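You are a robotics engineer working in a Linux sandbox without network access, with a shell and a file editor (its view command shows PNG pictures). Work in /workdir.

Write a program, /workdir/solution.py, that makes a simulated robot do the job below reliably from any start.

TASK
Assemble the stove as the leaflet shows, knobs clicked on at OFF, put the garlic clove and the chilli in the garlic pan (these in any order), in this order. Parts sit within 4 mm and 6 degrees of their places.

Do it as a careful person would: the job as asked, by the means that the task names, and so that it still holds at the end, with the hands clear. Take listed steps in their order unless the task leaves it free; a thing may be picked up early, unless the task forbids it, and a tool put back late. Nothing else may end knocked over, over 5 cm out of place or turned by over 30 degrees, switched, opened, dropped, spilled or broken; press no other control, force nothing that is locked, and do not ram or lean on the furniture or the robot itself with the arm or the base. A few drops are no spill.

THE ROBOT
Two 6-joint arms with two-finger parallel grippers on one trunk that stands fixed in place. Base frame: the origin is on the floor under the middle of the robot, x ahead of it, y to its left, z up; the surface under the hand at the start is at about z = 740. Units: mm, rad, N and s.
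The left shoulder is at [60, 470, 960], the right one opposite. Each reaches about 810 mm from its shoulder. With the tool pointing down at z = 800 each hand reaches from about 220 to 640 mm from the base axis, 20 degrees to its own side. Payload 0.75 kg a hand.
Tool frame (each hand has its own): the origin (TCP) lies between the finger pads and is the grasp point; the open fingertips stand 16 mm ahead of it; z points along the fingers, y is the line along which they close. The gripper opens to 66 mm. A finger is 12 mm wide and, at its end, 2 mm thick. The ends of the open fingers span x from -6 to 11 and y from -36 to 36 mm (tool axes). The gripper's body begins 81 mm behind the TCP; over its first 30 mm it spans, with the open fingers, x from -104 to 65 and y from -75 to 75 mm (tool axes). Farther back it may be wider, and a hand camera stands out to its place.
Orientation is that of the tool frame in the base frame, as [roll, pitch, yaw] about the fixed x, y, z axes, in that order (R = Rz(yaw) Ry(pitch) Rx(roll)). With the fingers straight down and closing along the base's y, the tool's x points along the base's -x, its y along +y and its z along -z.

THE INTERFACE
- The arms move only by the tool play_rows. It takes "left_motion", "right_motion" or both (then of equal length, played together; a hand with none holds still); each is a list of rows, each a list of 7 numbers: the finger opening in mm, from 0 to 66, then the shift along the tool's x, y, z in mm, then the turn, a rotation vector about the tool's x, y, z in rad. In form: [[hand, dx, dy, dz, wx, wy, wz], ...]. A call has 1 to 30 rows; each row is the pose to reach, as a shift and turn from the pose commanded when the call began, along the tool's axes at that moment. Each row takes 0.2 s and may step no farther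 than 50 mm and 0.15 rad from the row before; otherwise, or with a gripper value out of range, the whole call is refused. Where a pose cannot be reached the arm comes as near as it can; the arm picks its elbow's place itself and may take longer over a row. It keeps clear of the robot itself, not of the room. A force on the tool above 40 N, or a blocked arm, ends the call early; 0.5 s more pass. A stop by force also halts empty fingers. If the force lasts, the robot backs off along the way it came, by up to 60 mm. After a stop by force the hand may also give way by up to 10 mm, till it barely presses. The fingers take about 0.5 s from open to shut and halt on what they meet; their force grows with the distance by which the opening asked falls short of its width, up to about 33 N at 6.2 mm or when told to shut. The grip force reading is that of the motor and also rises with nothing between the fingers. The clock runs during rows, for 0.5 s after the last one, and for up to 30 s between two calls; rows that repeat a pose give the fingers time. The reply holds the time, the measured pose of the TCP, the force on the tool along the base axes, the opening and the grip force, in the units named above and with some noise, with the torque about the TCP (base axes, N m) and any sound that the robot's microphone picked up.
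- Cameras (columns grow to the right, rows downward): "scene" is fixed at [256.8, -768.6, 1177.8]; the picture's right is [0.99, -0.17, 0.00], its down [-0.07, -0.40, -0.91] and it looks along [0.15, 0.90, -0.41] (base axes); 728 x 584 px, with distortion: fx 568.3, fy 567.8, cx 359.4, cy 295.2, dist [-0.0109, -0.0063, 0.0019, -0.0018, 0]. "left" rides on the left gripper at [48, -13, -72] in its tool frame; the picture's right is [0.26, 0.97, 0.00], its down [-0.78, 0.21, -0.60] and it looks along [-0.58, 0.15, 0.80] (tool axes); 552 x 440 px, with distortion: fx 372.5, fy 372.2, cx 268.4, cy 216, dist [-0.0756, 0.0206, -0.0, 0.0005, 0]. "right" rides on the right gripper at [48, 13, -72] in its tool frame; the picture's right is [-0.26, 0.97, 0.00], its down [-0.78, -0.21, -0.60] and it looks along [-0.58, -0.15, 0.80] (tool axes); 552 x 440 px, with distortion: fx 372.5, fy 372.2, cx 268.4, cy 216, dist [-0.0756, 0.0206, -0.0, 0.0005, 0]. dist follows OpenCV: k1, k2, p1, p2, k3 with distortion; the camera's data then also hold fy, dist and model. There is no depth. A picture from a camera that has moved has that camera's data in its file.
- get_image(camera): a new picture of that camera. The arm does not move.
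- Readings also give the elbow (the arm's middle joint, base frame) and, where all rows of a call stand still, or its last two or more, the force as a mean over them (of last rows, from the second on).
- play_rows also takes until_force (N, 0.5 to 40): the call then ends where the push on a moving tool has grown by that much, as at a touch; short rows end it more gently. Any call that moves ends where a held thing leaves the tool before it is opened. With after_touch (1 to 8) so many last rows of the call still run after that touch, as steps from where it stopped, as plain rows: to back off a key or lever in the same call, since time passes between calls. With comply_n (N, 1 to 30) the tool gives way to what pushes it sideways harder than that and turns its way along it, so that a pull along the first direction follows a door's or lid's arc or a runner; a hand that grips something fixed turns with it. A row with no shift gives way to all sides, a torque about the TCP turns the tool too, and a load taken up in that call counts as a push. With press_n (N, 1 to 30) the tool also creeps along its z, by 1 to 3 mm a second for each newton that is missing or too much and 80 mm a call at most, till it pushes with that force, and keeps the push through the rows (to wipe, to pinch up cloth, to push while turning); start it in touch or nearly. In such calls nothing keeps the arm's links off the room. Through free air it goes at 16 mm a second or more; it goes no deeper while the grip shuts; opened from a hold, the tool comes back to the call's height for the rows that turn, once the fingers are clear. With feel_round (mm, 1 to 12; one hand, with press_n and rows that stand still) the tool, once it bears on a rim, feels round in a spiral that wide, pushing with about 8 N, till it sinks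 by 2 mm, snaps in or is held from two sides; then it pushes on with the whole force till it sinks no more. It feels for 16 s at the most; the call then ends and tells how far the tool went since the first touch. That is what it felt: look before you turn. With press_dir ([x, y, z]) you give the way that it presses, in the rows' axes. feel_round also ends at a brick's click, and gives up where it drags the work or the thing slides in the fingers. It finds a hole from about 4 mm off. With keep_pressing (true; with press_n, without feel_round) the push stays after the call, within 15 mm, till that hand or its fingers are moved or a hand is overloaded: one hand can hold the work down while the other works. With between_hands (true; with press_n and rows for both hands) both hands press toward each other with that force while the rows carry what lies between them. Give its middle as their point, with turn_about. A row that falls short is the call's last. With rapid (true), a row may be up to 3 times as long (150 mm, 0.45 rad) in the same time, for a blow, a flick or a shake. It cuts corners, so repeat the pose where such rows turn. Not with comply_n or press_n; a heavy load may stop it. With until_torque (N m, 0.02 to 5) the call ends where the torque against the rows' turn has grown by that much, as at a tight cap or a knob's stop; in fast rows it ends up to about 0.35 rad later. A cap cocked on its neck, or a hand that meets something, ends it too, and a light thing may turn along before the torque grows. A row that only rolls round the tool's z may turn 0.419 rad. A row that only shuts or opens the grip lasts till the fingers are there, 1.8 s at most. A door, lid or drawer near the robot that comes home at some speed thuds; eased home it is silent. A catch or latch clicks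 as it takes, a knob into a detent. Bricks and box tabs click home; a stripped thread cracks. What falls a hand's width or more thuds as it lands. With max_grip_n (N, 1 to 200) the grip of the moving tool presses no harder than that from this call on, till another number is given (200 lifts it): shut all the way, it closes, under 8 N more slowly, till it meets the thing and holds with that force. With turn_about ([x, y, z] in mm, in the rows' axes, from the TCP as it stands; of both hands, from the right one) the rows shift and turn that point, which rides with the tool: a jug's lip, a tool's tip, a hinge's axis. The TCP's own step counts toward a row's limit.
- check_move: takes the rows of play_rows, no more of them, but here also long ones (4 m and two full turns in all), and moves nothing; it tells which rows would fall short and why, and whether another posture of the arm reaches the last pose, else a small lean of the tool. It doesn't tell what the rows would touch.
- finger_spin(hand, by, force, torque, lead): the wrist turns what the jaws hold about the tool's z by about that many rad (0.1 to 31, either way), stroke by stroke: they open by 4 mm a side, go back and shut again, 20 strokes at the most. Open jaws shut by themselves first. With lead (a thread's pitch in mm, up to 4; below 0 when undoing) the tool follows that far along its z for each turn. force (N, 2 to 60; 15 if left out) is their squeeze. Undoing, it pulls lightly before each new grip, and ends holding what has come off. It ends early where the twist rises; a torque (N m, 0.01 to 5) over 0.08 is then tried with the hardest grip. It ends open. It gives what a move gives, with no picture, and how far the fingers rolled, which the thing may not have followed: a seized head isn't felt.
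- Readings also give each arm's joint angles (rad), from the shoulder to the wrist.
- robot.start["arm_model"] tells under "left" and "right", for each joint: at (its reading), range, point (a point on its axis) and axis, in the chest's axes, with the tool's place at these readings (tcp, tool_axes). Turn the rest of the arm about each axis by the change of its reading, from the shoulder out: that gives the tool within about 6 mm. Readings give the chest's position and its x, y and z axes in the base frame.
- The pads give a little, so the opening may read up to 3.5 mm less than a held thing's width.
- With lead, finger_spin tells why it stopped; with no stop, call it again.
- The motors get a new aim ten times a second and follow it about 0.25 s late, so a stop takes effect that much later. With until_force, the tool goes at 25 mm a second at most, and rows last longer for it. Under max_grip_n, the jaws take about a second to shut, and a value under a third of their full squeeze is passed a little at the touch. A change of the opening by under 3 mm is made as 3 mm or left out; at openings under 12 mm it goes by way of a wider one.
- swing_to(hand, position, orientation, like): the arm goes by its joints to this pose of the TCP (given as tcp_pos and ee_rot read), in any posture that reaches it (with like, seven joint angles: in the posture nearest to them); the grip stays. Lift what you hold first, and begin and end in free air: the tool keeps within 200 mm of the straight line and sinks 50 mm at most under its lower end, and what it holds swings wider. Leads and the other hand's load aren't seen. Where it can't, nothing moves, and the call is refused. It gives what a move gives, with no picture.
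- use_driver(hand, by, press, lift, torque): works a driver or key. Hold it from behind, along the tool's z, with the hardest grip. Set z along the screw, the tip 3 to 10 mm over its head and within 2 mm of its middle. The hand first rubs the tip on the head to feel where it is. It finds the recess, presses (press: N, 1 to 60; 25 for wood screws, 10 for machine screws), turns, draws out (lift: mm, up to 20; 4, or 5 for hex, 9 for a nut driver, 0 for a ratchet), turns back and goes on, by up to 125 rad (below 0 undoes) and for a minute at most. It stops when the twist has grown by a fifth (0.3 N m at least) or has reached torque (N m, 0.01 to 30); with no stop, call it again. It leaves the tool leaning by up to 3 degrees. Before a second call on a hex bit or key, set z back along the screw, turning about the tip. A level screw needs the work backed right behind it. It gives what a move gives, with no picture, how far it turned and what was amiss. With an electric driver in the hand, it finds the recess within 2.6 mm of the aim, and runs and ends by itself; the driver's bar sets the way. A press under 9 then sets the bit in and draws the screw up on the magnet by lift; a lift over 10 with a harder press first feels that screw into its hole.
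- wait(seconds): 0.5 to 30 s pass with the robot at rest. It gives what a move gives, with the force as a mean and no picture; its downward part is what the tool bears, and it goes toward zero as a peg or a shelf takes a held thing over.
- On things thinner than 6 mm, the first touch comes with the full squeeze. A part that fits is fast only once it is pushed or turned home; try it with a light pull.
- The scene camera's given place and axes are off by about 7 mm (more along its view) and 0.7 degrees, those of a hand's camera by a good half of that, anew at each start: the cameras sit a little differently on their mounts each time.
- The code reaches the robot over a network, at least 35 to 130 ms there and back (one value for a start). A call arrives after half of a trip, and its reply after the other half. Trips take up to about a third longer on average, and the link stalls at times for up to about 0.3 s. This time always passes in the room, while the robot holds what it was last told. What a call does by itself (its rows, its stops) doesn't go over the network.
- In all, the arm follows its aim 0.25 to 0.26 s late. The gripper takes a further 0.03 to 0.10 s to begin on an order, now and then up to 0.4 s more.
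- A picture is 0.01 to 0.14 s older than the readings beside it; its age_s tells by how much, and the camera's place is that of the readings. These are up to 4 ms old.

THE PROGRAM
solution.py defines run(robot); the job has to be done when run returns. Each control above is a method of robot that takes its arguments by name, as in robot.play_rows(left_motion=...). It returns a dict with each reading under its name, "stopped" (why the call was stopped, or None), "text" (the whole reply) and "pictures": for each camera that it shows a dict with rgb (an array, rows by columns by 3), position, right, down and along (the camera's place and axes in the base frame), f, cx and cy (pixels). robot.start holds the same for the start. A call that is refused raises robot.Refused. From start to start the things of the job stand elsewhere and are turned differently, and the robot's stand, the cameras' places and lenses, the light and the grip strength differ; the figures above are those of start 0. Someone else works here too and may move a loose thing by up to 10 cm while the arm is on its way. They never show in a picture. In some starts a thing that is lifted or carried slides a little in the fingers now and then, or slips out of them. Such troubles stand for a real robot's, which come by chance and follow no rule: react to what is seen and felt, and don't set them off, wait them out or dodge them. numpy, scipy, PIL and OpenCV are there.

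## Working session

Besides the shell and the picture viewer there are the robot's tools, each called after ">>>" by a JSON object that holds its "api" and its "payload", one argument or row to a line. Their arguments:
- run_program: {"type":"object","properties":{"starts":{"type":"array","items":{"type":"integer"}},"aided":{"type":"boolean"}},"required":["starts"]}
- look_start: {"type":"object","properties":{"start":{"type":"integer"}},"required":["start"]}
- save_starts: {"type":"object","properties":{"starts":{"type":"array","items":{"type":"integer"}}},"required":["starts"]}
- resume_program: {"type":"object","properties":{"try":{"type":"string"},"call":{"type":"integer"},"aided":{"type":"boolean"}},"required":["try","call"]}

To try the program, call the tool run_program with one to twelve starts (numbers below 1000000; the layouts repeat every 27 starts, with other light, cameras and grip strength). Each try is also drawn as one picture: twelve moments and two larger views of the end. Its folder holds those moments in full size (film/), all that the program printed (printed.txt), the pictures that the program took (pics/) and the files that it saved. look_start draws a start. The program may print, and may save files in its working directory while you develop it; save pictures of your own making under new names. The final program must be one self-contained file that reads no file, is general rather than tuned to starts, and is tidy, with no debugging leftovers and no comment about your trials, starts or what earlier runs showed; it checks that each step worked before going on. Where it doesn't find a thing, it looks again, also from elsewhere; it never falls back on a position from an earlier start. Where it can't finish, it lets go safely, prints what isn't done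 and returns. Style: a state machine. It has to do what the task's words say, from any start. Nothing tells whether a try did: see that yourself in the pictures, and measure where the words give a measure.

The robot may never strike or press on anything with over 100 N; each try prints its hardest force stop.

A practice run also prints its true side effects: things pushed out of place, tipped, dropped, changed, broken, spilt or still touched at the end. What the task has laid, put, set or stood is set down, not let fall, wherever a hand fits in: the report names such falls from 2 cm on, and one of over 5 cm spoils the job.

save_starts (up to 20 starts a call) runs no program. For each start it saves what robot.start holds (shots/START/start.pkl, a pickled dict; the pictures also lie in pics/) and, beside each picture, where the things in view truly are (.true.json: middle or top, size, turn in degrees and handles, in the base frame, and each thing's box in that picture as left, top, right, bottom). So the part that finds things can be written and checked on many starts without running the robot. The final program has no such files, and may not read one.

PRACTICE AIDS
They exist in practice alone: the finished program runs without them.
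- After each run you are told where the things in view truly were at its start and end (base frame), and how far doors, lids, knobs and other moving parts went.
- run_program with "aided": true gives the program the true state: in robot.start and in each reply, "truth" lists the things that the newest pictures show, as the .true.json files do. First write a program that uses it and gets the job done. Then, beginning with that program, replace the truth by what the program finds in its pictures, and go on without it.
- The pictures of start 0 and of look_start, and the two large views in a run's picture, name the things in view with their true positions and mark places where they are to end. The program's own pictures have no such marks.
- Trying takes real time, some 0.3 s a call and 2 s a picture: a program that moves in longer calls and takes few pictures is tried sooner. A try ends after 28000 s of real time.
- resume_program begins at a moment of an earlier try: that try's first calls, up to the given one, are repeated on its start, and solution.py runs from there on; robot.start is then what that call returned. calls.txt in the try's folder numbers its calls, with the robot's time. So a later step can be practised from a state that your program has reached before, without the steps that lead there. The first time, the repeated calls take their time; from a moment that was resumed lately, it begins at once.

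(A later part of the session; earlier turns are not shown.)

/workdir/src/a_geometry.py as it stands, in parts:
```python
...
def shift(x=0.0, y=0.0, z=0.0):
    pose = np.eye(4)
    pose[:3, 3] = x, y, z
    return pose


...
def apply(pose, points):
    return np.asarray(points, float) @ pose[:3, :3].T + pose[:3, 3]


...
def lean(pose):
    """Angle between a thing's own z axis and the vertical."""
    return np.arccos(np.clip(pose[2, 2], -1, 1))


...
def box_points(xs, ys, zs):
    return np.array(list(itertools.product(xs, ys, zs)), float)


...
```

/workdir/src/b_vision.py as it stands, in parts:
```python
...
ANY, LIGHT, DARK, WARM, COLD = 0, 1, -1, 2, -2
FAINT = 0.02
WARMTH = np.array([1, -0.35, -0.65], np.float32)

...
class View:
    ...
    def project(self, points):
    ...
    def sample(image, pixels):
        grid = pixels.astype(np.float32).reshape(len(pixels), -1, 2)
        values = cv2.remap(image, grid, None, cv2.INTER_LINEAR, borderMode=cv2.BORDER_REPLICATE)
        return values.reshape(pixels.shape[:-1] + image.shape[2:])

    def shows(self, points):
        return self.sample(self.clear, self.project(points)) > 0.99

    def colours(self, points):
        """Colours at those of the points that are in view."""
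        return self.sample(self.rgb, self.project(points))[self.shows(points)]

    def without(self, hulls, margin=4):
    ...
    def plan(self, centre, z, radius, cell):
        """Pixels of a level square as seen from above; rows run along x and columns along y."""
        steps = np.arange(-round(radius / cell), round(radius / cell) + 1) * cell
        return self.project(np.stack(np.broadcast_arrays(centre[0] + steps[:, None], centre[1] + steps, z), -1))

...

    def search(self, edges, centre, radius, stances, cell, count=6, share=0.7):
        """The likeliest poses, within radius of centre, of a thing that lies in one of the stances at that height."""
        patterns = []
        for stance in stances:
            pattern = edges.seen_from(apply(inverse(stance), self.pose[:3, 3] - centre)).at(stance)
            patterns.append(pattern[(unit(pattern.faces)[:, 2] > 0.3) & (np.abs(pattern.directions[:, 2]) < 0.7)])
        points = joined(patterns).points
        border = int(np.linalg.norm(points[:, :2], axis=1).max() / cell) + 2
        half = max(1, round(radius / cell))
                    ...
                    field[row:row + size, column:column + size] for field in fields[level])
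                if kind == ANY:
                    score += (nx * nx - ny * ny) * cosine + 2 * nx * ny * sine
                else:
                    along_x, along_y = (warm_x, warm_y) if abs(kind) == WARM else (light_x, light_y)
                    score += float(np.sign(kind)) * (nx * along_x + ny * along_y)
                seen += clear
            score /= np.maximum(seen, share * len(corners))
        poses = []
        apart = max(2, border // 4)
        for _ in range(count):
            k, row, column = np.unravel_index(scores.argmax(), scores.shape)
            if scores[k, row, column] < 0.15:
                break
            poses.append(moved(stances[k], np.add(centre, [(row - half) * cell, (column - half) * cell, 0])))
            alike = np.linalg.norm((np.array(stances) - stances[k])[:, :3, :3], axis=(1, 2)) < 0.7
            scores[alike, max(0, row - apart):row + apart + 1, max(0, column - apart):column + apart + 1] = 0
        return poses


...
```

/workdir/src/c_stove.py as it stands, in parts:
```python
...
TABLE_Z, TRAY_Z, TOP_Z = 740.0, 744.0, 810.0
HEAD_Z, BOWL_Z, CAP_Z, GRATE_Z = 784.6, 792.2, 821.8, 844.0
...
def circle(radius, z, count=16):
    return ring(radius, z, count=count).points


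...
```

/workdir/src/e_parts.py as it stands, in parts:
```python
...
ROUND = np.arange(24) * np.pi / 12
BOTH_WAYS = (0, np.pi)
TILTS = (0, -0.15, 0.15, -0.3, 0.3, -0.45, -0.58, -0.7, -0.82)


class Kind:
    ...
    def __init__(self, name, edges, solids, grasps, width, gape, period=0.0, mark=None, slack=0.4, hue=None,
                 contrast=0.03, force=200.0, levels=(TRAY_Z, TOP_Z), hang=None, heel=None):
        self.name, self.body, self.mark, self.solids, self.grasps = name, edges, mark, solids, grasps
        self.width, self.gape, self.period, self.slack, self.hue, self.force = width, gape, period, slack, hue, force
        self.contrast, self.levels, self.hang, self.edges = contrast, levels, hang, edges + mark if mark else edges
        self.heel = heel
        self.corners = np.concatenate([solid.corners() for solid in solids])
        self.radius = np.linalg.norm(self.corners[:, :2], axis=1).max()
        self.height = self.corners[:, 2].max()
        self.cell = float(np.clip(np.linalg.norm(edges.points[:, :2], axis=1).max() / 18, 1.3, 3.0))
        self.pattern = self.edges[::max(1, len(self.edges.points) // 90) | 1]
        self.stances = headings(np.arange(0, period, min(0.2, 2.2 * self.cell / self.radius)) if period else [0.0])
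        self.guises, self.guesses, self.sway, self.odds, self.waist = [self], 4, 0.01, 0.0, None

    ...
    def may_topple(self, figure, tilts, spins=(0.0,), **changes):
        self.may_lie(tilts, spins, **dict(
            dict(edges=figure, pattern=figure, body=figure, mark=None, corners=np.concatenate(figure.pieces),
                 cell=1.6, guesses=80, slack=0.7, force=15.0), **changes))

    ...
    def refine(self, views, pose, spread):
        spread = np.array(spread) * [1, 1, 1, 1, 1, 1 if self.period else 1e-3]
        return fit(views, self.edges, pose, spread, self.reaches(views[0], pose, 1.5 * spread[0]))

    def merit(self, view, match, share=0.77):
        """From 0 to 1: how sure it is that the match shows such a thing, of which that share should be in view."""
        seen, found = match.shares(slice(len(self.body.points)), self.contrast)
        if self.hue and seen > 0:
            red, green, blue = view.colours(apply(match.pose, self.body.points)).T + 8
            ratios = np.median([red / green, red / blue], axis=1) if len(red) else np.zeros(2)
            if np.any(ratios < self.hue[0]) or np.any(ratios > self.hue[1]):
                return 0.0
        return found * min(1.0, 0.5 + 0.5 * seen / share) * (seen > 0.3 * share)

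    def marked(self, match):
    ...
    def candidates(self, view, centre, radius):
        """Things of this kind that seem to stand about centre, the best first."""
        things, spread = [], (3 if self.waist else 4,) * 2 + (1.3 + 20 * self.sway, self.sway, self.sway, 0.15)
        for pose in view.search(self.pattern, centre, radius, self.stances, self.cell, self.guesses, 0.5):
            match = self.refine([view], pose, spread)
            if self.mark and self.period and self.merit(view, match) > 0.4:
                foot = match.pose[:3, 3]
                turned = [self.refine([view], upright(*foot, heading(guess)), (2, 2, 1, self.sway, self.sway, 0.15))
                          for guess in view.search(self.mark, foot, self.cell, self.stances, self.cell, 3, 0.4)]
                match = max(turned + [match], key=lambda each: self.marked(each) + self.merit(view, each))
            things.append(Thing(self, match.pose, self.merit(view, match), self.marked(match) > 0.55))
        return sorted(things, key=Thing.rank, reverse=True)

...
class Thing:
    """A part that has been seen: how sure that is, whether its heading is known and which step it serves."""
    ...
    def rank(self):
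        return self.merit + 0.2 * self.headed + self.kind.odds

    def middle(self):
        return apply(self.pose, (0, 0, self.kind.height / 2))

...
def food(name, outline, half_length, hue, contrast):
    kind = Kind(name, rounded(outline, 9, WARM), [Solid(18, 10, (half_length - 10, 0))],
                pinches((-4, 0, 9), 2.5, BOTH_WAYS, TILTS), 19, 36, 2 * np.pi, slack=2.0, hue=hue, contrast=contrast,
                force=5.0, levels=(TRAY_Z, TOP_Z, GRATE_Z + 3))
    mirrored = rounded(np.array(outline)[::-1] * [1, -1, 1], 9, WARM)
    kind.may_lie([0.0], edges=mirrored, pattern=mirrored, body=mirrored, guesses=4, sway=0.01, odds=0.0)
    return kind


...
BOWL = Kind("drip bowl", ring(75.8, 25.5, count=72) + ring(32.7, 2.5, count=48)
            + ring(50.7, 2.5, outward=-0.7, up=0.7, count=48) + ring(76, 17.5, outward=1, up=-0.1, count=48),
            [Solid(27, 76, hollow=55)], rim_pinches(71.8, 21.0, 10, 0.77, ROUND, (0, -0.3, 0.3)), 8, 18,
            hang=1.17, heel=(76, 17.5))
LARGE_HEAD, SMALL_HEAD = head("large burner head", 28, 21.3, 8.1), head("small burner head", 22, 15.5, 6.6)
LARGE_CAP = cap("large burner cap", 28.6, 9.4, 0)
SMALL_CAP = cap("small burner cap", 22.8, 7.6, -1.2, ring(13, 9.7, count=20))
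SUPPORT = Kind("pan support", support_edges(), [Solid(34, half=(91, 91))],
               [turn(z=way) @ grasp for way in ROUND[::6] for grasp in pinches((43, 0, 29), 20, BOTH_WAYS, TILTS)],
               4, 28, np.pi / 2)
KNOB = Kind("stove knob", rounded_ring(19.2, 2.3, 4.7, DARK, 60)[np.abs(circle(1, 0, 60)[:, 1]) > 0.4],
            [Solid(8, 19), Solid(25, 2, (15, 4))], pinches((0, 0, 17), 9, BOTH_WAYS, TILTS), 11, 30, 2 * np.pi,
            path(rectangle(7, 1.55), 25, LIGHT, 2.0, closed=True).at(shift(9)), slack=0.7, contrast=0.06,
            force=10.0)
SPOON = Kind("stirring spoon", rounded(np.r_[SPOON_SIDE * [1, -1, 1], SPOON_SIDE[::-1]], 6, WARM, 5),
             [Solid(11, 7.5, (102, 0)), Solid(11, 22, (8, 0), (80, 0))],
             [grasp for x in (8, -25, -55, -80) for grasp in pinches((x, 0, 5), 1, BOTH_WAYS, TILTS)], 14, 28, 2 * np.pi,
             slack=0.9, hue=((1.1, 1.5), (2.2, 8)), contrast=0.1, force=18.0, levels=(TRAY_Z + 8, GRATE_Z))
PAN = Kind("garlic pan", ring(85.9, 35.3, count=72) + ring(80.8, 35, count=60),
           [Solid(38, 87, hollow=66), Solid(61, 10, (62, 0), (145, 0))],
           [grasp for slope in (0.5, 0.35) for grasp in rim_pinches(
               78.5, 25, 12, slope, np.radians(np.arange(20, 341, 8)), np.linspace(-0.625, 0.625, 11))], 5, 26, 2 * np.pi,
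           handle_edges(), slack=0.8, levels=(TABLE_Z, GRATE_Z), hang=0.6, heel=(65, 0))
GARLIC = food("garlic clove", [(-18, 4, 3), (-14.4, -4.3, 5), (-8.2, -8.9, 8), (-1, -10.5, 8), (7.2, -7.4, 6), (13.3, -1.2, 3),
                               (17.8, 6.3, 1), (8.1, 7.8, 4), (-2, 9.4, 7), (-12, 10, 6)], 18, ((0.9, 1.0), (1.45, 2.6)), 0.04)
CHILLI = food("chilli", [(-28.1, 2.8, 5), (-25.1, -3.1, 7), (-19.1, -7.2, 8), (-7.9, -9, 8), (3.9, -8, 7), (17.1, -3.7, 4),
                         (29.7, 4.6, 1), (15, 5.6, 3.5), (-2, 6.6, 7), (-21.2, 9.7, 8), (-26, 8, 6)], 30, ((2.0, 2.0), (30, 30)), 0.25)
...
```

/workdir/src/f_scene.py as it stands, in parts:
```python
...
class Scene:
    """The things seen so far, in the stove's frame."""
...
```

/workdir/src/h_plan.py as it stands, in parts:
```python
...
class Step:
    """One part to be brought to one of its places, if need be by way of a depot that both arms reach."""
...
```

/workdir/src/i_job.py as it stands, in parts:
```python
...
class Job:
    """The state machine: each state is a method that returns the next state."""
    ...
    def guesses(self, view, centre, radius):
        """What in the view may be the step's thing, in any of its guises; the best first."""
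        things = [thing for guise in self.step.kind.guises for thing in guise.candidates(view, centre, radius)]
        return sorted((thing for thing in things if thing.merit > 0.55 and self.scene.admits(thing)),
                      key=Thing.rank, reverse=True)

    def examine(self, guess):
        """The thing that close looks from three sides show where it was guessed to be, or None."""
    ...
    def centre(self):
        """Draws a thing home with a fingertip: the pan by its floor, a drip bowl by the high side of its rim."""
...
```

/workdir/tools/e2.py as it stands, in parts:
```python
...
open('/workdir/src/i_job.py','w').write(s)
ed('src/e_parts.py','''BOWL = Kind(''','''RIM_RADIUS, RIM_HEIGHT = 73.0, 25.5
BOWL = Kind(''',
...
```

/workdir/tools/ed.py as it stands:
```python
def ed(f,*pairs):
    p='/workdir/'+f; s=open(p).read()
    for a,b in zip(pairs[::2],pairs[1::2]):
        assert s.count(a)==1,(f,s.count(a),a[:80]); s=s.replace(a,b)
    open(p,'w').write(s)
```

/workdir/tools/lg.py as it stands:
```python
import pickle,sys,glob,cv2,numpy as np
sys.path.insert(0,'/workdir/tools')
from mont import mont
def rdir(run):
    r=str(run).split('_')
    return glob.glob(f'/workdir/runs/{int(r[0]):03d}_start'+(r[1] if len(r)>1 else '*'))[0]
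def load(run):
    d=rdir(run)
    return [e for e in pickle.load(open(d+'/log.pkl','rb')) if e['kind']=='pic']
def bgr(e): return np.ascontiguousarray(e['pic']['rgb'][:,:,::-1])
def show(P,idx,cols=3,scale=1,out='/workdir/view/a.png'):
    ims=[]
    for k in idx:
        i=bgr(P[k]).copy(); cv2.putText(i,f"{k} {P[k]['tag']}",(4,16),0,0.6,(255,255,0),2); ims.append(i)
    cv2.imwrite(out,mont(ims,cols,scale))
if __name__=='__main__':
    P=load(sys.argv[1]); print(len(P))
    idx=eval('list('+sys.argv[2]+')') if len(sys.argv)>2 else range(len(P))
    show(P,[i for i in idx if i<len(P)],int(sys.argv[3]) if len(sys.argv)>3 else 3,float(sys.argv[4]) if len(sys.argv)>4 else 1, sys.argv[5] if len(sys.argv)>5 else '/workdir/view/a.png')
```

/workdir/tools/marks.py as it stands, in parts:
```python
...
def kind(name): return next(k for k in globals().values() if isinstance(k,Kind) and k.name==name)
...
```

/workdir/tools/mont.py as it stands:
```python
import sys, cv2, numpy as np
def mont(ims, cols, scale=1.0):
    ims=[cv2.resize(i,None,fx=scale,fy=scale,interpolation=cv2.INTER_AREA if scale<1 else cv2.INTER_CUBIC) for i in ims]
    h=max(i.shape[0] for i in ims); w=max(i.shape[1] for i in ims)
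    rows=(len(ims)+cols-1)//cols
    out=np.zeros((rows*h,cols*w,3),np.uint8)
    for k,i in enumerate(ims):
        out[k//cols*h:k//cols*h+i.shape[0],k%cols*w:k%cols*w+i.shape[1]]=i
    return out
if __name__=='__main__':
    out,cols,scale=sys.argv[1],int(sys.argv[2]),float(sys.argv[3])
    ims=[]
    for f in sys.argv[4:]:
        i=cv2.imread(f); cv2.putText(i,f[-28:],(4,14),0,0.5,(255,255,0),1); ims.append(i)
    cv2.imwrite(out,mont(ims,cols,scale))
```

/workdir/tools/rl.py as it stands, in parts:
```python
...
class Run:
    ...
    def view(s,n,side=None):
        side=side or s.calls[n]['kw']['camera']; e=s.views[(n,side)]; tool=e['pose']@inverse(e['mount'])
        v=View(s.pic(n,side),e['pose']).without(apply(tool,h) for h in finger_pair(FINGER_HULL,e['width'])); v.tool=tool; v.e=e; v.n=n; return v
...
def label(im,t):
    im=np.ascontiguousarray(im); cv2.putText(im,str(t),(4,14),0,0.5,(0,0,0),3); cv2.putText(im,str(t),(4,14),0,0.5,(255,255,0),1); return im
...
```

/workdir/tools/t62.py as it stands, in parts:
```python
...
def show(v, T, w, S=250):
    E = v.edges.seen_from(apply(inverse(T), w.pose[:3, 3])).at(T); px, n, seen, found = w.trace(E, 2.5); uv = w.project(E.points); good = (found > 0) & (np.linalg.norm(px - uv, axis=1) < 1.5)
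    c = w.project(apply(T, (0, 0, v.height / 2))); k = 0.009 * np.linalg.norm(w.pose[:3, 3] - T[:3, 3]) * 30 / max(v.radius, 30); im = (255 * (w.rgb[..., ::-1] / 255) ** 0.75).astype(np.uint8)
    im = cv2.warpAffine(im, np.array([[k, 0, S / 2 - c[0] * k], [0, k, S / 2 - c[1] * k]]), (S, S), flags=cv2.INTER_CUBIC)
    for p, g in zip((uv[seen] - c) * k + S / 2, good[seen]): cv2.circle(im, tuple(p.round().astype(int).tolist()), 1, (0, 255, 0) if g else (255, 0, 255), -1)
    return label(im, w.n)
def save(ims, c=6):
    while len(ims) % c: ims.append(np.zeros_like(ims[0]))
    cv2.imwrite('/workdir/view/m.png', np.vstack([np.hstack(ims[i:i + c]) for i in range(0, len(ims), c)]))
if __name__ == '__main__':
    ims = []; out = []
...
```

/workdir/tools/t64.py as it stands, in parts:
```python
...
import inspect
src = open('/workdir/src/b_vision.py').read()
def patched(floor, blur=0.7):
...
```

```bash
cd /workdir/tools && cat core.py | head -40 && cat > t66.py <<'EOF'
from rl import *
import time
from t62 import show, save
KINDS = {k.name: k for k in (BOWL, LARGE_HEAD, SMALL_HEAD, LARGE_CAP, SMALL_CAP, SUPPORT, KNOB, SPOON, PAN, GARLIC, CHILLI)}
def cases(names, want='', mt=-1):
    for name in names:
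        r = Run(name); es = [e for e in r.log if e['t'] == 'fallen' and want in e['kind'] and (e['truth'].get('tilt') or 0) > mt]
        for key, g in itertools.groupby(es, lambda e: (e['kind'], tuple(e['p']))):
            g = list(g); yield name, g[0], [r.view(e['n']) for e in g if e.get('wide')], [r.view(e['n']) for e in g if not e.get('wide')]
if __name__ == '__main__':
  ims = []
  for name, e, wide, views in cases(sys.argv[3:] or ['20_2', '20_7', '20_13'], sys.argv[1], int(sys.argv[2])):
    job = Job.__new__(Job); job.scene = Scene(); job.scene.to_base = shift(3000); job.step = Step('', KINDS[e['kind']], [])
    t0 = time.time(); p = e['p']
    gs = job.guesses((wide + views)[0], (p[0] + 30, p[1] - 20, TRAY_Z), 130); t1 = time.time()
    ds = [np.linalg.norm(g.middle() - p) for g in gs]
    print(name, e['n'], e['kind'], 'tilt', e['truth'].get('tilt'), p.round(), '%.1fs' % (t1 - t0), '; '.join('%.2f d%.0f t%.0f' % (g.rank(), d, np.degrees(lean(g.pose))) for g, d in list(zip(gs, ds))[:5]))
    near = [g for g, d in zip(gs, ds) if d < 30]
    if not near or len(views) < 2: continue
    it = iter(views + [None]); job.look_at = lambda *a: next(it)
    t = job.examine(near[0])
    print('      ->', t and '%.2f guise %d d %s t%.0f' % (t.merit, [g is t.kind for g in job.step.kind.guises].index(True), (t.middle() - p).round(1), np.degrees(lean(t.pose))), '%.1fs' % (time.time() - t1))
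    ims += [show((t or near[0]).kind, (t or near[0]).pose, w, 200) for w in views[:2]]
  save(ims, 8)
EOF
OMP_NUM_THREADS=1 timeout 560 python t66.py '' -1
```

```text
import glob,pickle,sys
for _f in sorted(glob.glob('/workdir/src/[a-y]_*.py')): exec(compile(open(_f).read(),_f,'exec'))
np.set_printoptions(precision=2, suppress=True, linewidth=200)
sys.path.insert(0,'/workdir/tools')
from mont import mont
def given(pic):
    T=shift(*pic['position']); T[:3,:3]=Rotation.from_matrix(np.array([pic['right'],pic['down'],pic['along']]).T).as_matrix(); return T
def camT(c):
    T=shift(*c.p); T[:3,:3]=c.R; return T
def overlay(v,edges,T,size=None,pad=10,reach=2,flip=True):
    E=edges.at(T).seen_from(v.pose[:3,3]); px,n,seen,found=v.trace(E,reach); uv=v.project(E.points); good=(found>0)&(np.linalg.norm(px-uv,axis=1)<1.2)
    im=v.rgb[...,::-1].astype(np.uint8).copy(); im[v.clear<0.5]=im[v.clear<0.5]//2+np.uint8([50,0,0]); lo=np.zeros(2); k=1
    if size and seen.any():
        lo=uv[seen].min(0)-pad; k=size/(uv[seen].max(0)+pad-lo).max()
        im=cv2.warpAffine(im,np.array([[k,0,-lo[0]*k],[0,k,-lo[1]*k]]),(size,size),flags=cv2.INTER_CUBIC)
    for p,g in zip((uv[seen]-lo)*k,good[seen]): cv2.circle(im,tuple(p.round().astype(int).tolist()),1,(0,255,0) if g else (255,0,255),-1)
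    return np.ascontiguousarray(im[::-1,::-1]) if flip else im
20_2 84 large burner head tilt 45 [ -93. -364.  770.] 2.2s 1.01 d3 t45; 0.71 d157 t176; 0.67 d154 t169; 0.67 d147 t133; 0.67 d146 t143
      -> 0.94 guise 1 d [3.9 0.6 1.5] t45 6.0s
20_2 109 small burner head tilt 138 [ 282. -432.  770.] 2.2s 1.01 d5 t138; 0.97 d6 t140; 0.82 d9 t167; 0.81 d8 t169
      -> 0.92 guise 1 d [3.6 3.3 0.2] t139 5.9s
20_2 129 large burner cap tilt 0 [ -10. -453.  749.] 1.4s 1.11 d11 t20; 1.11 d11 t19; 1.09 d9 t160; 1.08 d5 t0; 1.08 d11 t19
      -> 0.83 guise 0 d [5.4 1.1 0.3] t0 4.6s
20_2 164 small burner cap tilt 164 [-100. -452.  755.] 1.3s 0.90 d80 t107; 0.89 d84 t114; 0.78 d80 t75; 0.77 d87 t138; 0.76 d83 t31
20_2 185 stove knob tilt 0 [ -79. -459.  756.] 3.3s 1.20 d81 t0; 1.20 d81 t0; 1.03 d6 t0; 1.03 d6 t0; 0.97 d81 t12
      -> 0.84 guise 0 d [5.1 0.4 3.5] t0 6.6s
20_2 204 stove knob tilt 0 [-103. -526.  756.] 2.9s 1.13 d7 t0; 1.13 d7 t0; 1.11 d74 t0; 1.11 d74 t0; 0.91 d5 t161
      -> 0.91 guise 0 d [6.5 0.2 0.4] t0 6.6s
20_2 227 stirring spoon tilt 0 [ 164. -540.  757.] 0.9s 1.06 d23 t3; 1.04 d18 t3; 0.96 d13 t0; 0.94 d87 t0; 0.91 d59 t0
      -> 0.97 guise 0 d [6.2 2.2 1.5] t0 3.1s
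20_2 248 garlic clove tilt 0 [  86. -493.  753.] 0.3s 1.20 d6 t0; 1.07 d4 t0
      -> 1.00 guise 0 d [4.9 2.5 2.5] t0 1.9s
20_2 269 chilli tilt 108 [ 162. -449.  751.] 0.3s 1.12 d5 t0; 0.90 d6 t0; 0.77 d7 t0
      -> 0.87 guise 1 d [4.  1.4 2. ] t0 1.8s
20_2 291 drip bowl tilt 0 [  40. -379.  757.] 0.5s 1.04 d4 t4; 1.03 d5 t0; 1.03 d4 t4; 1.02 d4 t3; 0.98 d5 t5
      -> 0.85 guise 0 d [4.  1.7 1. ] t0 3.0s
20_7 83 large burner head tilt 180 [ -75. -288.  774.] 2.1s 0.90 d2 t179; 0.88 d2 t179; 0.78 d13 t18; 0.72 d11 t149; 0.71 d4 t166
      -> 0.91 guise 1 d [-1.8 -0.   0.8] t180 5.7s
20_7 109 small burner head tilt 52 [ 299. -503.  770.] 2.0s 0.96 d4 t49
      -> 0.94 guise 1 d [-1.8 -1.9  0.9] t52 5.6s
20_7 129 large burner cap tilt 40 [  33. -440.  767.] 1.3s 1.05 d2 t142; 1.05 d7 t30; 1.05 d2 t38; 1.00 d18 t0; 1.00 d6 t19
      -> 0.97 guise 1 d [-1.5 -1.   3.1] t38 4.1s
20_7 156 small burner cap tilt 0 [ -38. -417.  749.] 1.3s 1.16 d2 t0; 1.12 d5 t156; 1.12 d6 t160; 1.12 d5 t158; 1.12 d5 t156
      -> 0.97 guise 0 d [-1.9  0.1  4. ] t0 4.9s
20_7 177 stove knob tilt 0 [ -43. -483.  756.] 4.1s 1.20 d62 t0; 1.20 d2 t0; 1.20 d62 t0; 1.20 d2 t0; 0.99 d59 t16
      -> 0.99 guise 0 d [-2.  -0.5  3. ] t0 8.4s
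20_7 197 stove knob tilt 0 [ -59. -531.  756.] 4.8s 1.20 d50 t0; 1.20 d50 t0; 1.18 d2 t0; 1.18 d2 t0; 0.94 d10 t24
      -> 1.00 guise 0 d [-1.8 -0.3  2.9] t0 8.7s
20_7 218 stirring spoon tilt 18 [ 186. -525.  758.] 1.4s 1.09 d9 t0; 0.98 d27 t14; 0.96 d15 t9; 0.85 d88 t0; 0.76 d97 t10
      -> 0.93 guise 0 d [-0.6 -1.6  0.9] t0 5.5s
20_7 239 garlic clove tilt 157 [  61. -474.  751.] 0.4s 1.11 d2 t0; 1.00 d4 t0
      -> 0.92 guise 1 d [-0.3 -0.7  0.8] t0 3.0s
20_7 260 chilli tilt 36 [ 220. -484.  751.] 0.5s 1.15 d4 t0; 0.89 d15 t0; 0.83 d4 t0
      -> 0.95 guise 0 d [-2.3 -2.1 -0. ] t0 4.1s
20_7 279 drip bowl tilt 0 [ 250. -371.  757.] 0.8s 1.17 d1 t0; 1.07 d2 t0; 1.07 d3 t0
      -> 0.97 guise 0 d [-1.2 -1.2  1.6] t0 5.9s
20_13 82 large burner head tilt 76 [  24. -407.  769.] 3.2s 0.92 d3 t77
      -> 0.93 guise 1 d [3.2 0.4 1.2] t76 9.3s
20_13 103 small burner head tilt 76 [ 178. -506.  764.] 3.1s 0.69 d131 t68
20_13 123 large burner cap tilt 0 [ -32. -499.  749.] 2.2s 1.20 d4 t0; 1.12 d8 t156; 1.12 d8 t165; 1.12 d7 t162; 1.12 d7 t157
      -> 0.96 guise 0 d [ 4.3 -0.   0.1] t0 8.9s
20_13 143 small burner cap tilt 0 [-137. -418.  749.] 2.2s 1.18 d3 t0; 1.12 d6 t151; 1.12 d5 t157; 1.12 d8 t23; 1.12 d8 t26
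      -> 0.97 guise 0 d [3.  0.2 1.9] t0 7.7s
20_13 166 stove knob tilt 0 [-132. -484.  756.] 4.7s 1.20 d58 t0; 1.20 d4 t0; 1.20 d4 t0; 1.18 d58 t0; 0.97 d53 t20
      -> 0.97 guise 0 d [3.2 0.1 4.2] t0 11.5s
20_13 188 stove knob tilt 106 [-165. -562.  761.] 4.8s 1.00 d86 t0; 1.00 d87 t0; 0.98 d4 t105; 0.86 d83 t161; 0.85 d83 t177
      -> 0.86 guise 1 d [ 4.  -0.4  3.1] t105 9.4s
20_13 208 stirring spoon tilt 3 [ 150. -586.  756.] 1.5s 0.95 d21 t10; 0.92 d10 t0; 0.73 d19 t9; 0.71 d88 t4; 0.70 d32 t11
      -> 0.93 guise 0 d [3.5 0.3 1.5] t3 5.9s
20_13 232 garlic clove tilt 157 [ -35. -545.  751.] 0.5s 
20_13 253 chilli tilt 161 [ 138. -545.  750.] 0.5s 1.19 d5 t0; 1.18 d5 t0; 0.95 d9 t0
      -> 0.98 guise 1 d [3.7 1.8 5.3] t0 3.6s
20_13 275 drip bowl tilt 0 [ 173. -410.  757.] 0.8s 1.15 d3 t0; 1.07 d3 t0; 1.06 d3 t0; 1.06 d3 t0; 0.96 d5 t3
      -> 0.97 guise 0 d [2.8 1.1 1.6] t0 5.9s
```

```bash
cd /workdir/tools && cat > t67.py <<'EOF'
from t66 import *
ims = []
for name, e, wide, views in cases(['20_2', '20_13']):
    if (name, e['n']) not in (('20_2', 164), ('20_13', 103), ('20_13', 232)): continue
    job = Job.__new__(Job); job.scene = Scene(); job.scene.to_base = shift(3000); job.step = Step('', KINDS[e['kind']], []); p = e['p']
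    for w in wide + views:
        gs = job.guesses(w, (p[0] + 30, p[1] - 20, TRAY_Z), 130)
        print(name, w.n, e['kind'], '; '.join('%.2f d%.0f t%.0f' % (g.rank(), np.linalg.norm(g.middle() - p), np.degrees(lean(g.pose))) for g in gs[:7]))
        im = w.rgb[..., ::-1].astype(np.uint8).copy(); cv2.circle(im, tuple(w.project(p).round().astype(int).tolist()), 60, (0, 255, 0), 1); ims.append(label(cv2.resize(im, None, fx=0.7, fy=0.7), w.n))
save(ims, 4)
EOF
OMP_NUM_THREADS=1 timeout 560 python t67.py
```

```text
20_2 164 small burner cap 0.90 d80 t107; 0.89 d84 t114; 0.78 d80 t75; 0.77 d87 t138; 0.76 d83 t31; 0.75 d77 t68; 0.75 d85 t130
20_2 166 small burner cap 1.26 d6 t165; 1.24 d6 t161; 1.23 d6 t166; 1.23 d6 t165; 1.15 d5 t167; 1.11 d5 t174; 1.11 d8 t142
20_2 168 small burner cap 1.19 d5 t170; 1.18 d5 t163; 1.18 d5 t168; 1.17 d5 t162; 1.15 d5 t165; 1.09 d6 t21; 1.08 d5 t153
20_2 170 small burner cap 0.71 d91 t101; 0.70 d89 t91; 0.68 d86 t90
20_13 103 small burner head 0.69 d131 t68
20_13 105 small burner head 
20_13 107 small burner head 0.93 d4 t69; 0.74 d4 t87
20_13 109 small burner head 
20_13 232 garlic clove 
20_13 234 garlic clove 
20_13 236 garlic clove 1.04 d5 t0; 0.90 d101 t0
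20_13 239 garlic clove 0.87 d55 t0; 0.78 d53 t0; 0.77 d98 t0
```

View /workdir/view/m.png

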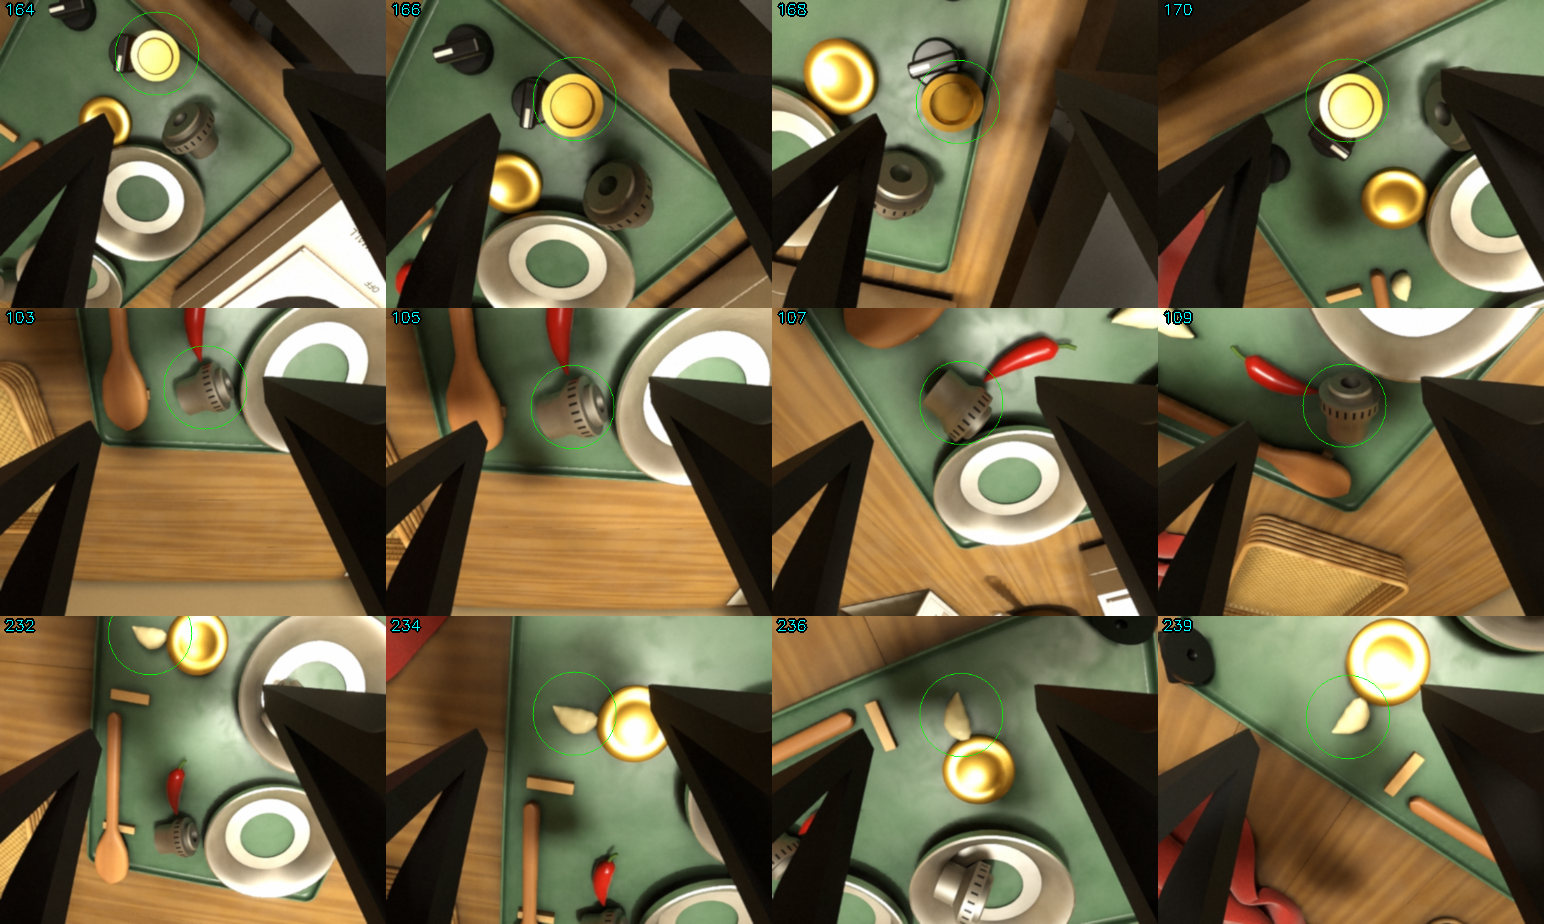

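```bash
cd /workdir/tools && cat > t68.py <<'EOF'
from t66 import *
ims = []
for name, e, wide, views in cases(['20_13']):
    if (name, e['n']) not in (('20_13', 103), ('20_13', 232)): continue
    kind = KINDS[e['kind']]; p = e['p']
    for w in wide + views:
        for g in kind.guises[-1:] if 'head' in e['kind'] else kind.guises:
            poses = w.search(g.pattern, (p[0] + 30, p[1] - 20, TRAY_Z), 130, g.stances, g.cell, 300, 0.5)
            out = []
            for k, pose in enumerate(poses):
                t = Thing(g, pose)
                if np.linalg.norm(t.middle() - p) < 14:
                    m = g.refine([w], pose, (3, 3, 1.3 + 20 * g.sway, g.sway, g.sway, 0.15)); out.append('k%d t%.0f->%.0f %.2f f%.2f' % (k, np.degrees(lean(pose)), np.degrees(lean(m.pose)), g.merit(w, m), m.found))
            print(w.n, e['kind'], len(poses), out[:6])
EOF
OMP_NUM_THREADS=1 timeout 560 python t68.py
```

```text
103 small burner head 300 ['k143 t82->78 0.31 f0.31', 'k194 t66->62 0.31 f0.31', 'k206 t82->77 0.89 f0.89', 'k240 t66->67 0.58 f0.58']
105 small burner head 300 ['k115 t66->76 0.85 f0.85', 'k175 t99->96 0.63 f0.64', 'k212 t99->96 0.30 f0.32', 'k274 t66->67 0.29 f0.31']
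107 small burner head 300 ['k11 t99->87 0.62 f0.63', 'k37 t115->120 0.46 f0.48', 'k53 t66->69 0.81 f0.81', 'k60 t82->80 0.31 f0.31', 'k72 t66->73 0.44 f0.46', 'k123 t82->80 0.45 f0.47']
109 small burner head 300 ['k18 t115->112 0.49 f0.51', 'k48 t66->68 0.44 f0.46', 'k167 t164->161 0.50 f0.52', 'k173 t180->176 0.47 f0.48', 'k227 t164->164 0.54 f0.56', 'k252 t82->80 0.26 f0.28']
232 garlic clove 300 ['k17 t0->0 0.76 f0.76', 'k42 t0->0 0.57 f0.59', 'k74 t0->0 0.65 f0.66', 'k76 t0->0 0.68 f0.68', 'k79 t0->0 0.50 f0.54', 'k101 t0->0 0.40 f0.46']
232 garlic clove 300 ['k18 t0->0 0.87 f0.87', 'k67 t0->0 0.60 f0.61', 'k77 t0->0 0.42 f0.45', 'k94 t0->0 0.53 f0.53', 'k102 t0->0 0.47 f0.47', 'k107 t0->0 0.87 f0.87']
234 garlic clove 300 ['k11 t0->0 0.74 f0.74', 'k19 t0->0 0.71 f0.71', 'k70 t0->0 0.68 f0.68', 'k110 t0->0 0.55 f0.55', 'k118 t0->0 0.67 f0.68', 'k139 t0->0 0.66 f0.66']
234 garlic clove 300 ['k8 t0->0 0.89 f0.89', 'k46 t0->0 0.66 f0.66', 'k63 t0->0 0.89 f0.89', 'k68 t0->0 0.54 f0.55', 'k133 t0->0 0.39 f0.39', 'k157 t0->0 0.43 f0.45']
236 garlic clove 300 ['k10 t0->0 0.73 f0.74', 'k15 t0->0 0.68 f0.68', 'k57 t0->0 0.79 f0.79', 'k69 t0->0 0.74 f0.74', 'k90 t0->0 0.53 f0.53', 'k103 t0->0 0.50 f0.50']
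236 garlic clove 300 ['k1 t0->0 0.84 f0.84', 'k24 t0->0 0.82 f0.82', 'k39 t0->0 0.57 f0.58', 'k49 t0->0 0.66 f0.66', 'k103 t0->0 0.37 f0.37', 'k117 t0->0 0.61 f0.61']
239 garlic clove 300 ['k30 t0->0 0.79 f0.79', 'k57 t0->0 0.68 f0.68', 'k102 t0->0 0.62 f0.63', 'k142 t0->0 0.45 f0.45', 'k169 t0->0 0.74 f0.74', 'k183 t0->0 0.44 f0.45']
239 garlic clove 300 ['k30 t0->0 0.89 f0.89', 'k69 t0->0 0.61 f0.61', 'k81 t0->0 0.53 f0.53', 'k118 t0->0 0.38 f0.39', 'k137 t0->0 0.86 f0.87', 'k181 t0->0 0.47 f0.47']
```

```bash
cd /workdir/tools && cat ed.py && python - <<'EOF'
from ed import ed
ed('src/b_vision.py', '''        poses = []
        apart = max(2, border // 4)
''', '''        poses, apart, crowd = [], max(2, border // 4), np.zeros((size, size))
''', '''            scores[alike, max(0, row - apart):row + apart + 1, max(0, column - apart):column + apart + 1] = 0
''', '''            rows, columns = (slice(max(0, middle - apart), middle + apart + 1) for middle in (row, column))
            crowd[rows, columns] += 1
            scores[alike, rows, columns] = scores[:, crowd > 4] = 0
''')
ed('src/e_parts.py', '''            red, green, blue = view.colours(apply(match.pose, self.body.points)).T + 8
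            ratios = np.median([red / green, red / blue], axis=1) if len(red) else np.zeros(2)
            if np.any(ratios < self.hue[0]) or np.any(ratios > self.hue[1]):
''', '''            colours = view.colours(apply(match.pose, self.body.points))
            red, green, blue = colours[colours[:, 1] <= max(GLARE, colours[:, 1].min(initial=255))].T + 8
            ratios = np.median([red / green, red / blue], axis=1) if len(red) else np.zeros(2)
            if np.any(ratios < self.hue[0]) or np.any(ratios > self.hue[1]):
''', 'cell=1.6, guesses=80,', 'cell=1.6, guesses=120,',
'''force=5.0, levels=(TRAY_Z, TOP_Z, GRATE_Z + 3))''', '''force=5.0, levels=(TRAY_Z, TOP_Z, GRATE_Z + 3), guesses=20)''',
'body=mirrored, guesses=4,', 'body=mirrored, guesses=20,',
'hang=None, heel=None):', 'hang=None, heel=None, guesses=4):', '[self], 4, 0.01', '[self], guesses, 0.01',
'BOTH_WAYS = (0, np.pi)\n', 'BOTH_WAYS = (0, np.pi)\nGLARE = 225\n')
EOF
OMP_NUM_THREADS=1 timeout 560 python t67.py
```

```text
def ed(f,*pairs):
    p='/workdir/'+f; s=open(p).read()
    for a,b in zip(pairs[::2],pairs[1::2]):
        assert s.count(a)==1,(f,s.count(a),a[:80]); s=s.replace(a,b)
    open(p,'w').write(s)
20_2 164 small burner cap 0.90 d80 t107; 0.89 d84 t114; 0.78 d80 t75; 0.76 d83 t31; 0.75 d77 t68; 0.75 d85 t130; 0.73 d145 t57
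20_2 166 small burner cap 1.26 d6 t165; 1.23 d6 t166; 1.23 d6 t165; 1.04 d7 t21; 1.04 d5 t169; 1.02 d7 t24; 1.01 d8 t22
20_2 168 small burner cap 1.19 d5 t170; 1.18 d5 t163; 1.18 d5 t168; 1.17 d5 t162; 1.09 d6 t21; 1.07 d5 t170; 1.06 d6 t21
20_2 170 small burner cap 0.71 d91 t101; 0.70 d89 t91; 0.68 d86 t90
20_13 103 small burner head 0.69 d131 t68
20_13 105 small burner head 0.97 d3 t76
20_13 107 small burner head 0.93 d4 t69; 0.74 d4 t87
20_13 109 small burner head 
20_13 232 garlic clove 1.07 d4 t0; 0.96 d6 t0; 0.77 d164 t0
20_13 234 garlic clove 1.09 d5 t0; 0.94 d7 t0; 0.90 d5 t0
20_13 236 garlic clove 1.04 d5 t0; 0.94 d8 t0; 0.90 d101 t0; 0.90 d64 t0; 0.89 d5 t0; 0.81 d99 t0; 0.79 d97 t0
20_13 239 garlic clove 0.96 d100 t0; 0.81 d66 t0; 0.77 d98 t0
```

```bash
cd /workdir/tools && python - <<'EOF'
from ed import ed
ed('src/b_vision.py', '''    def colours(self, points):
        """Colours at those of the points that are in view."""
        return self.sample(self.rgb, self.project(points))[self.shows(points)]
''', '''    def off_hue(self, pixels, hue):
        """Which pixels show ratios of red to green and to blue beyond these bounds; glare may pale a colour."""
        colours = self.sample(self.rgb, pixels) + 8
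        ratios, glare = colours[..., :1] / colours[..., 1:], colours[..., 1:2] > GLARE
        return ((ratios < hue[0]) & ~glare | (ratios > hue[1])).any(-1) & (self.sample(self.clear, pixels) > 0.99)
''', 'FAINT = 0.02\n', 'FAINT, GLARE = 0.02, 233\n',
'count=6, share=0.7):', 'count=6, share=0.7, hue=None):',
'''        poses, apart, crowd =''', '''        if hue:
            wrong = self.off_hue(self.plan(centre, centre[2] + points[:, 2].mean(), half * cell, cell), hue)
            scores *= cv2.blur(wrong.astype(np.float32), (5, 5)) < 0.7
        poses, apart, crowd =''')
ed('src/e_parts.py', '''        if self.hue and seen > 0:
            colours = view.colours(apply(match.pose, self.body.points))
            red, green, blue = colours[colours[:, 1] <= max(GLARE, colours[:, 1].min(initial=255))].T + 8
            ratios = np.median([red / green, red / blue], axis=1) if len(red) else np.zeros(2)
            if np.any(ratios < self.hue[0]) or np.any(ratios > self.hue[1]):
                return 0.0
''', '''        points = apply(match.pose, self.body.points)
        if self.hue and view.off_hue(view.project(points), self.hue).sum() >= 0.55 * view.shows(points).sum():
            return 0.0
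''', 'GLARE = 225\n', '', 'self.cell, self.guesses, 0.5):', 'self.cell, self.guesses, 0.5, self.hue):')
EOF
cat > t69.py <<'EOF'
from t66 import *
import os
rows = {}
for d in sorted(glob.glob('/workdir/runs/0[12][189]_start*'))[3:]:
    name = '%d_%s' % (int(d.split('/')[-1][:3]), d.split('start')[1])
    try: r = Run(name)
    except Exception as x: continue
    for e in r.log:
        if e['t'] == 'near' and e['merit'] > 0.8 and KINDS[e['kind']] not in (BOWL, SUPPORT, PAN):
            try: w = r.view(e['n'])
            except Exception: continue
            k = KINDS[e['kind']]; g = k.guises[-1] if k.guises[-1].waist else k
            pts = apply(e['out'], g.body.points); c = w.sample(w.rgb, w.project(pts))[w.shows(pts)] + 8
            if len(c) > 5: rows.setdefault(e['kind'], []).append([*np.median(c[:, :1] / c[:, 1:], 0), np.median(c[:, 1]), w.off_hue(w.project(pts), k.hue).sum() / len(c) if k.hue else 0])
for k, v in rows.items(): print(k, len(v), '\n', np.percentile(v, [0, 3, 50, 97, 100], axis=0).T)
EOF
OMP_NUM_THREADS=1 timeout 560 python t69.py;  OMP_NUM_THREADS=1 timeout 560 python t67.py
```

```text
large burner head 55 
 [[  1.03   1.05   1.14   1.22   1.22]
 [  1.17   1.18   1.44   1.61   1.65]
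 [ 59.11  68.55 102.62 141.26 164.04]
 [  0.     0.     0.     0.     0.  ]]
small burner head 95 
 [[  1.05   1.08   1.18   1.25   1.25]
 [  1.17   1.28   1.51   1.65   1.68]
 [ 52.43  63.83  87.21 127.97 146.83]
 [  0.     0.     0.     0.     0.  ]]
large burner cap 79 
 [[  1.37   1.41   1.51   1.58   1.62]
 [  2.89   3.32   4.41   5.05   5.17]
 [ 48.79  52.37  74.58  98.2  115.59]
 [  0.     0.     0.     0.04   0.05]]
small burner cap 52 
 [[  1.15   1.16   1.35   1.51   1.52]
 [  1.46   1.57   2.5    3.57   3.63]
 [ 57.28  58.36  86.81 135.92 137.45]
 [  0.     0.     0.01   0.31   0.43]]
stove knob 174 
 [[  0.88   0.9    1.19   1.26   1.28]
 [  1.17   1.25   1.49   1.62   1.71]
 [ 36.61  53.14  96.51 146.   161.69]
 [  0.     0.     0.     0.     0.  ]]
stirring spoon 76 
 [[  1.45   1.48   1.59   1.73   1.77]
 [  2.35   2.43   2.84   3.33   3.36]
 [ 52.04  53.03  94.77 143.25 144.96]
 [  0.     0.     0.     0.     0.  ]]
garlic clove 50 
 [[  1.04   1.08   1.18   1.23   1.25]
 [  1.39   1.45   1.83   2.05   2.11]
 [ 69.89  83.76 158.01 237.24 252.18]
 [  0.     0.     0.     0.     0.  ]]
chilli 36 
 [[ 2.35  2.74  3.9   4.31  4.41]
 [ 2.82  3.43  5.71  6.76  7.21]
 [20.48 23.17 38.19 67.01 67.65]
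 [ 0.    0.    0.16  0.32  0.32]]
20_2 164 small burner cap 0.90 d80 t107; 0.89 d84 t114; 0.78 d80 t75; 0.76 d83 t31; 0.75 d77 t68; 0.75 d85 t130; 0.73 d145 t57
20_2 166 small burner cap 1.26 d6 t165; 1.23 d6 t166; 1.23 d6 t165; 1.04 d7 t21; 1.04 d5 t169; 1.02 d7 t24; 1.01 d8 t22
20_2 168 small burner cap 1.19 d5 t170; 1.18 d5 t163; 1.18 d5 t168; 1.17 d5 t162; 1.09 d6 t21; 1.07 d5 t170; 1.06 d6 t21
20_2 170 small burner cap 0.71 d91 t101; 0.70 d89 t91; 0.68 d86 t90
20_13 103 small burner head 0.69 d131 t68
20_13 105 small burner head 0.97 d3 t76
20_13 107 small burner head 0.93 d4 t69; 0.74 d4 t87
20_13 109 small burner head 
20_13 232 garlic clove 1.07 d4 t0; 0.96 d6 t0; 0.86 d66 t0; 0.85 d24 t0; 0.80 d144 t0; 0.80 d4 t0; 0.79 d28 t0
20_13 234 garlic clove 1.09 d5 t0; 0.94 d7 t0; 0.90 d5 t0; 0.86 d45 t0; 0.86 d63 t0; 0.83 d65 t0; 0.83 d27 t0
20_13 236 garlic clove 1.04 d5 t0; 1.04 d5 t0; 0.94 d8 t0; 0.90 d101 t0; 0.90 d64 t0; 0.89 d5 t0; 0.82 d98 t0
20_13 239 garlic clove 0.96 d100 t0; 0.87 d55 t0; 0.84 d52 t0; 0.81 d66 t0; 0.79 d50 t0; 0.78 d53 t0; 0.77 d56 t0
```

```bash
cd /workdir/tools && cat > t68.py <<'EOF'
from t66 import *
ims = []
for name, e, wide, views in cases(['20_2', '20_13']):
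    if (name, e['n']) not in (('20_2', 164), ('20_13', 232)): continue
    kind = KINDS[e['kind']]; p = e['p']
    for w in wide + views:
        if w.n not in (164, 170, 239): continue
        print(w.sample(w.rgb, w.project(p + box_points((-8, 0, 8), (0,), (0,)))))
        for g in kind.guises[-1:]:
            poses = w.search(g.pattern, (p[0] + 30, p[1] - 20, TRAY_Z), 130, g.stances, g.cell, 300, 0.5, g.hue)
            out = []
            for k, pose in enumerate(poses):
                t = Thing(g, pose)
                if np.linalg.norm(t.middle() - p) < 14:
                    m = g.refine([w], pose, (3, 3, 1.3 + 20 * g.sway, g.sway, g.sway, 0.15)); out.append('k%d t%.0f->%.0f %.2f f%.2f' % (k, np.degrees(lean(pose)), np.degrees(lean(m.pose)), g.merit(w, m), m.found))
                    if len(out) < 3: ims.append(show(g, m.pose, w))
            print(w.n, e['kind'], len(poses), out[:6])
save(ims)
EOF
OMP_NUM_THREADS=1 timeout 560 python t68.py
```

```text
[[254.67 254.08 149.71]
 [254.49 254.25 162.3 ]
 [254.73 254.69 168.24]]
164 small burner cap 300 ['k19 t160->155 0.47 f0.54', 'k20 t180->163 0.40 f0.53', 'k21 t160->158 0.42 f0.56', 'k23 t160->153 0.22 f0.36', 'k24 t143->148 0.52 f0.64', 'k48 t143->135 0.43 f0.49']
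[[254.77 254.87 147.42]
 [253.74 252.98 183.57]
 [252.72 253.33 169.69]]
170 small burner cap 300 ['k6 t160->156 0.43 f0.48', 'k8 t180->164 0.34 f0.43', 'k9 t143->146 0.52 f0.58', 'k13 t160->159 0.26 f0.43', 'k25 t143->142 0.44 f0.61', 'k50 t143->148 0.34 f0.37']
[[134.68 152.67 118.87]
 [254.5  253.8  203.55]
 [254.88 254.37 179.79]]
239 garlic clove 300 ['k30 t0->0 0.89 f0.89', 'k68 t0->0 0.61 f0.61', 'k79 t0->0 0.53 f0.53', 'k116 t0->0 0.38 f0.39', 'k133 t0->0 0.86 f0.87', 'k174 t0->0 0.47 f0.47']
```

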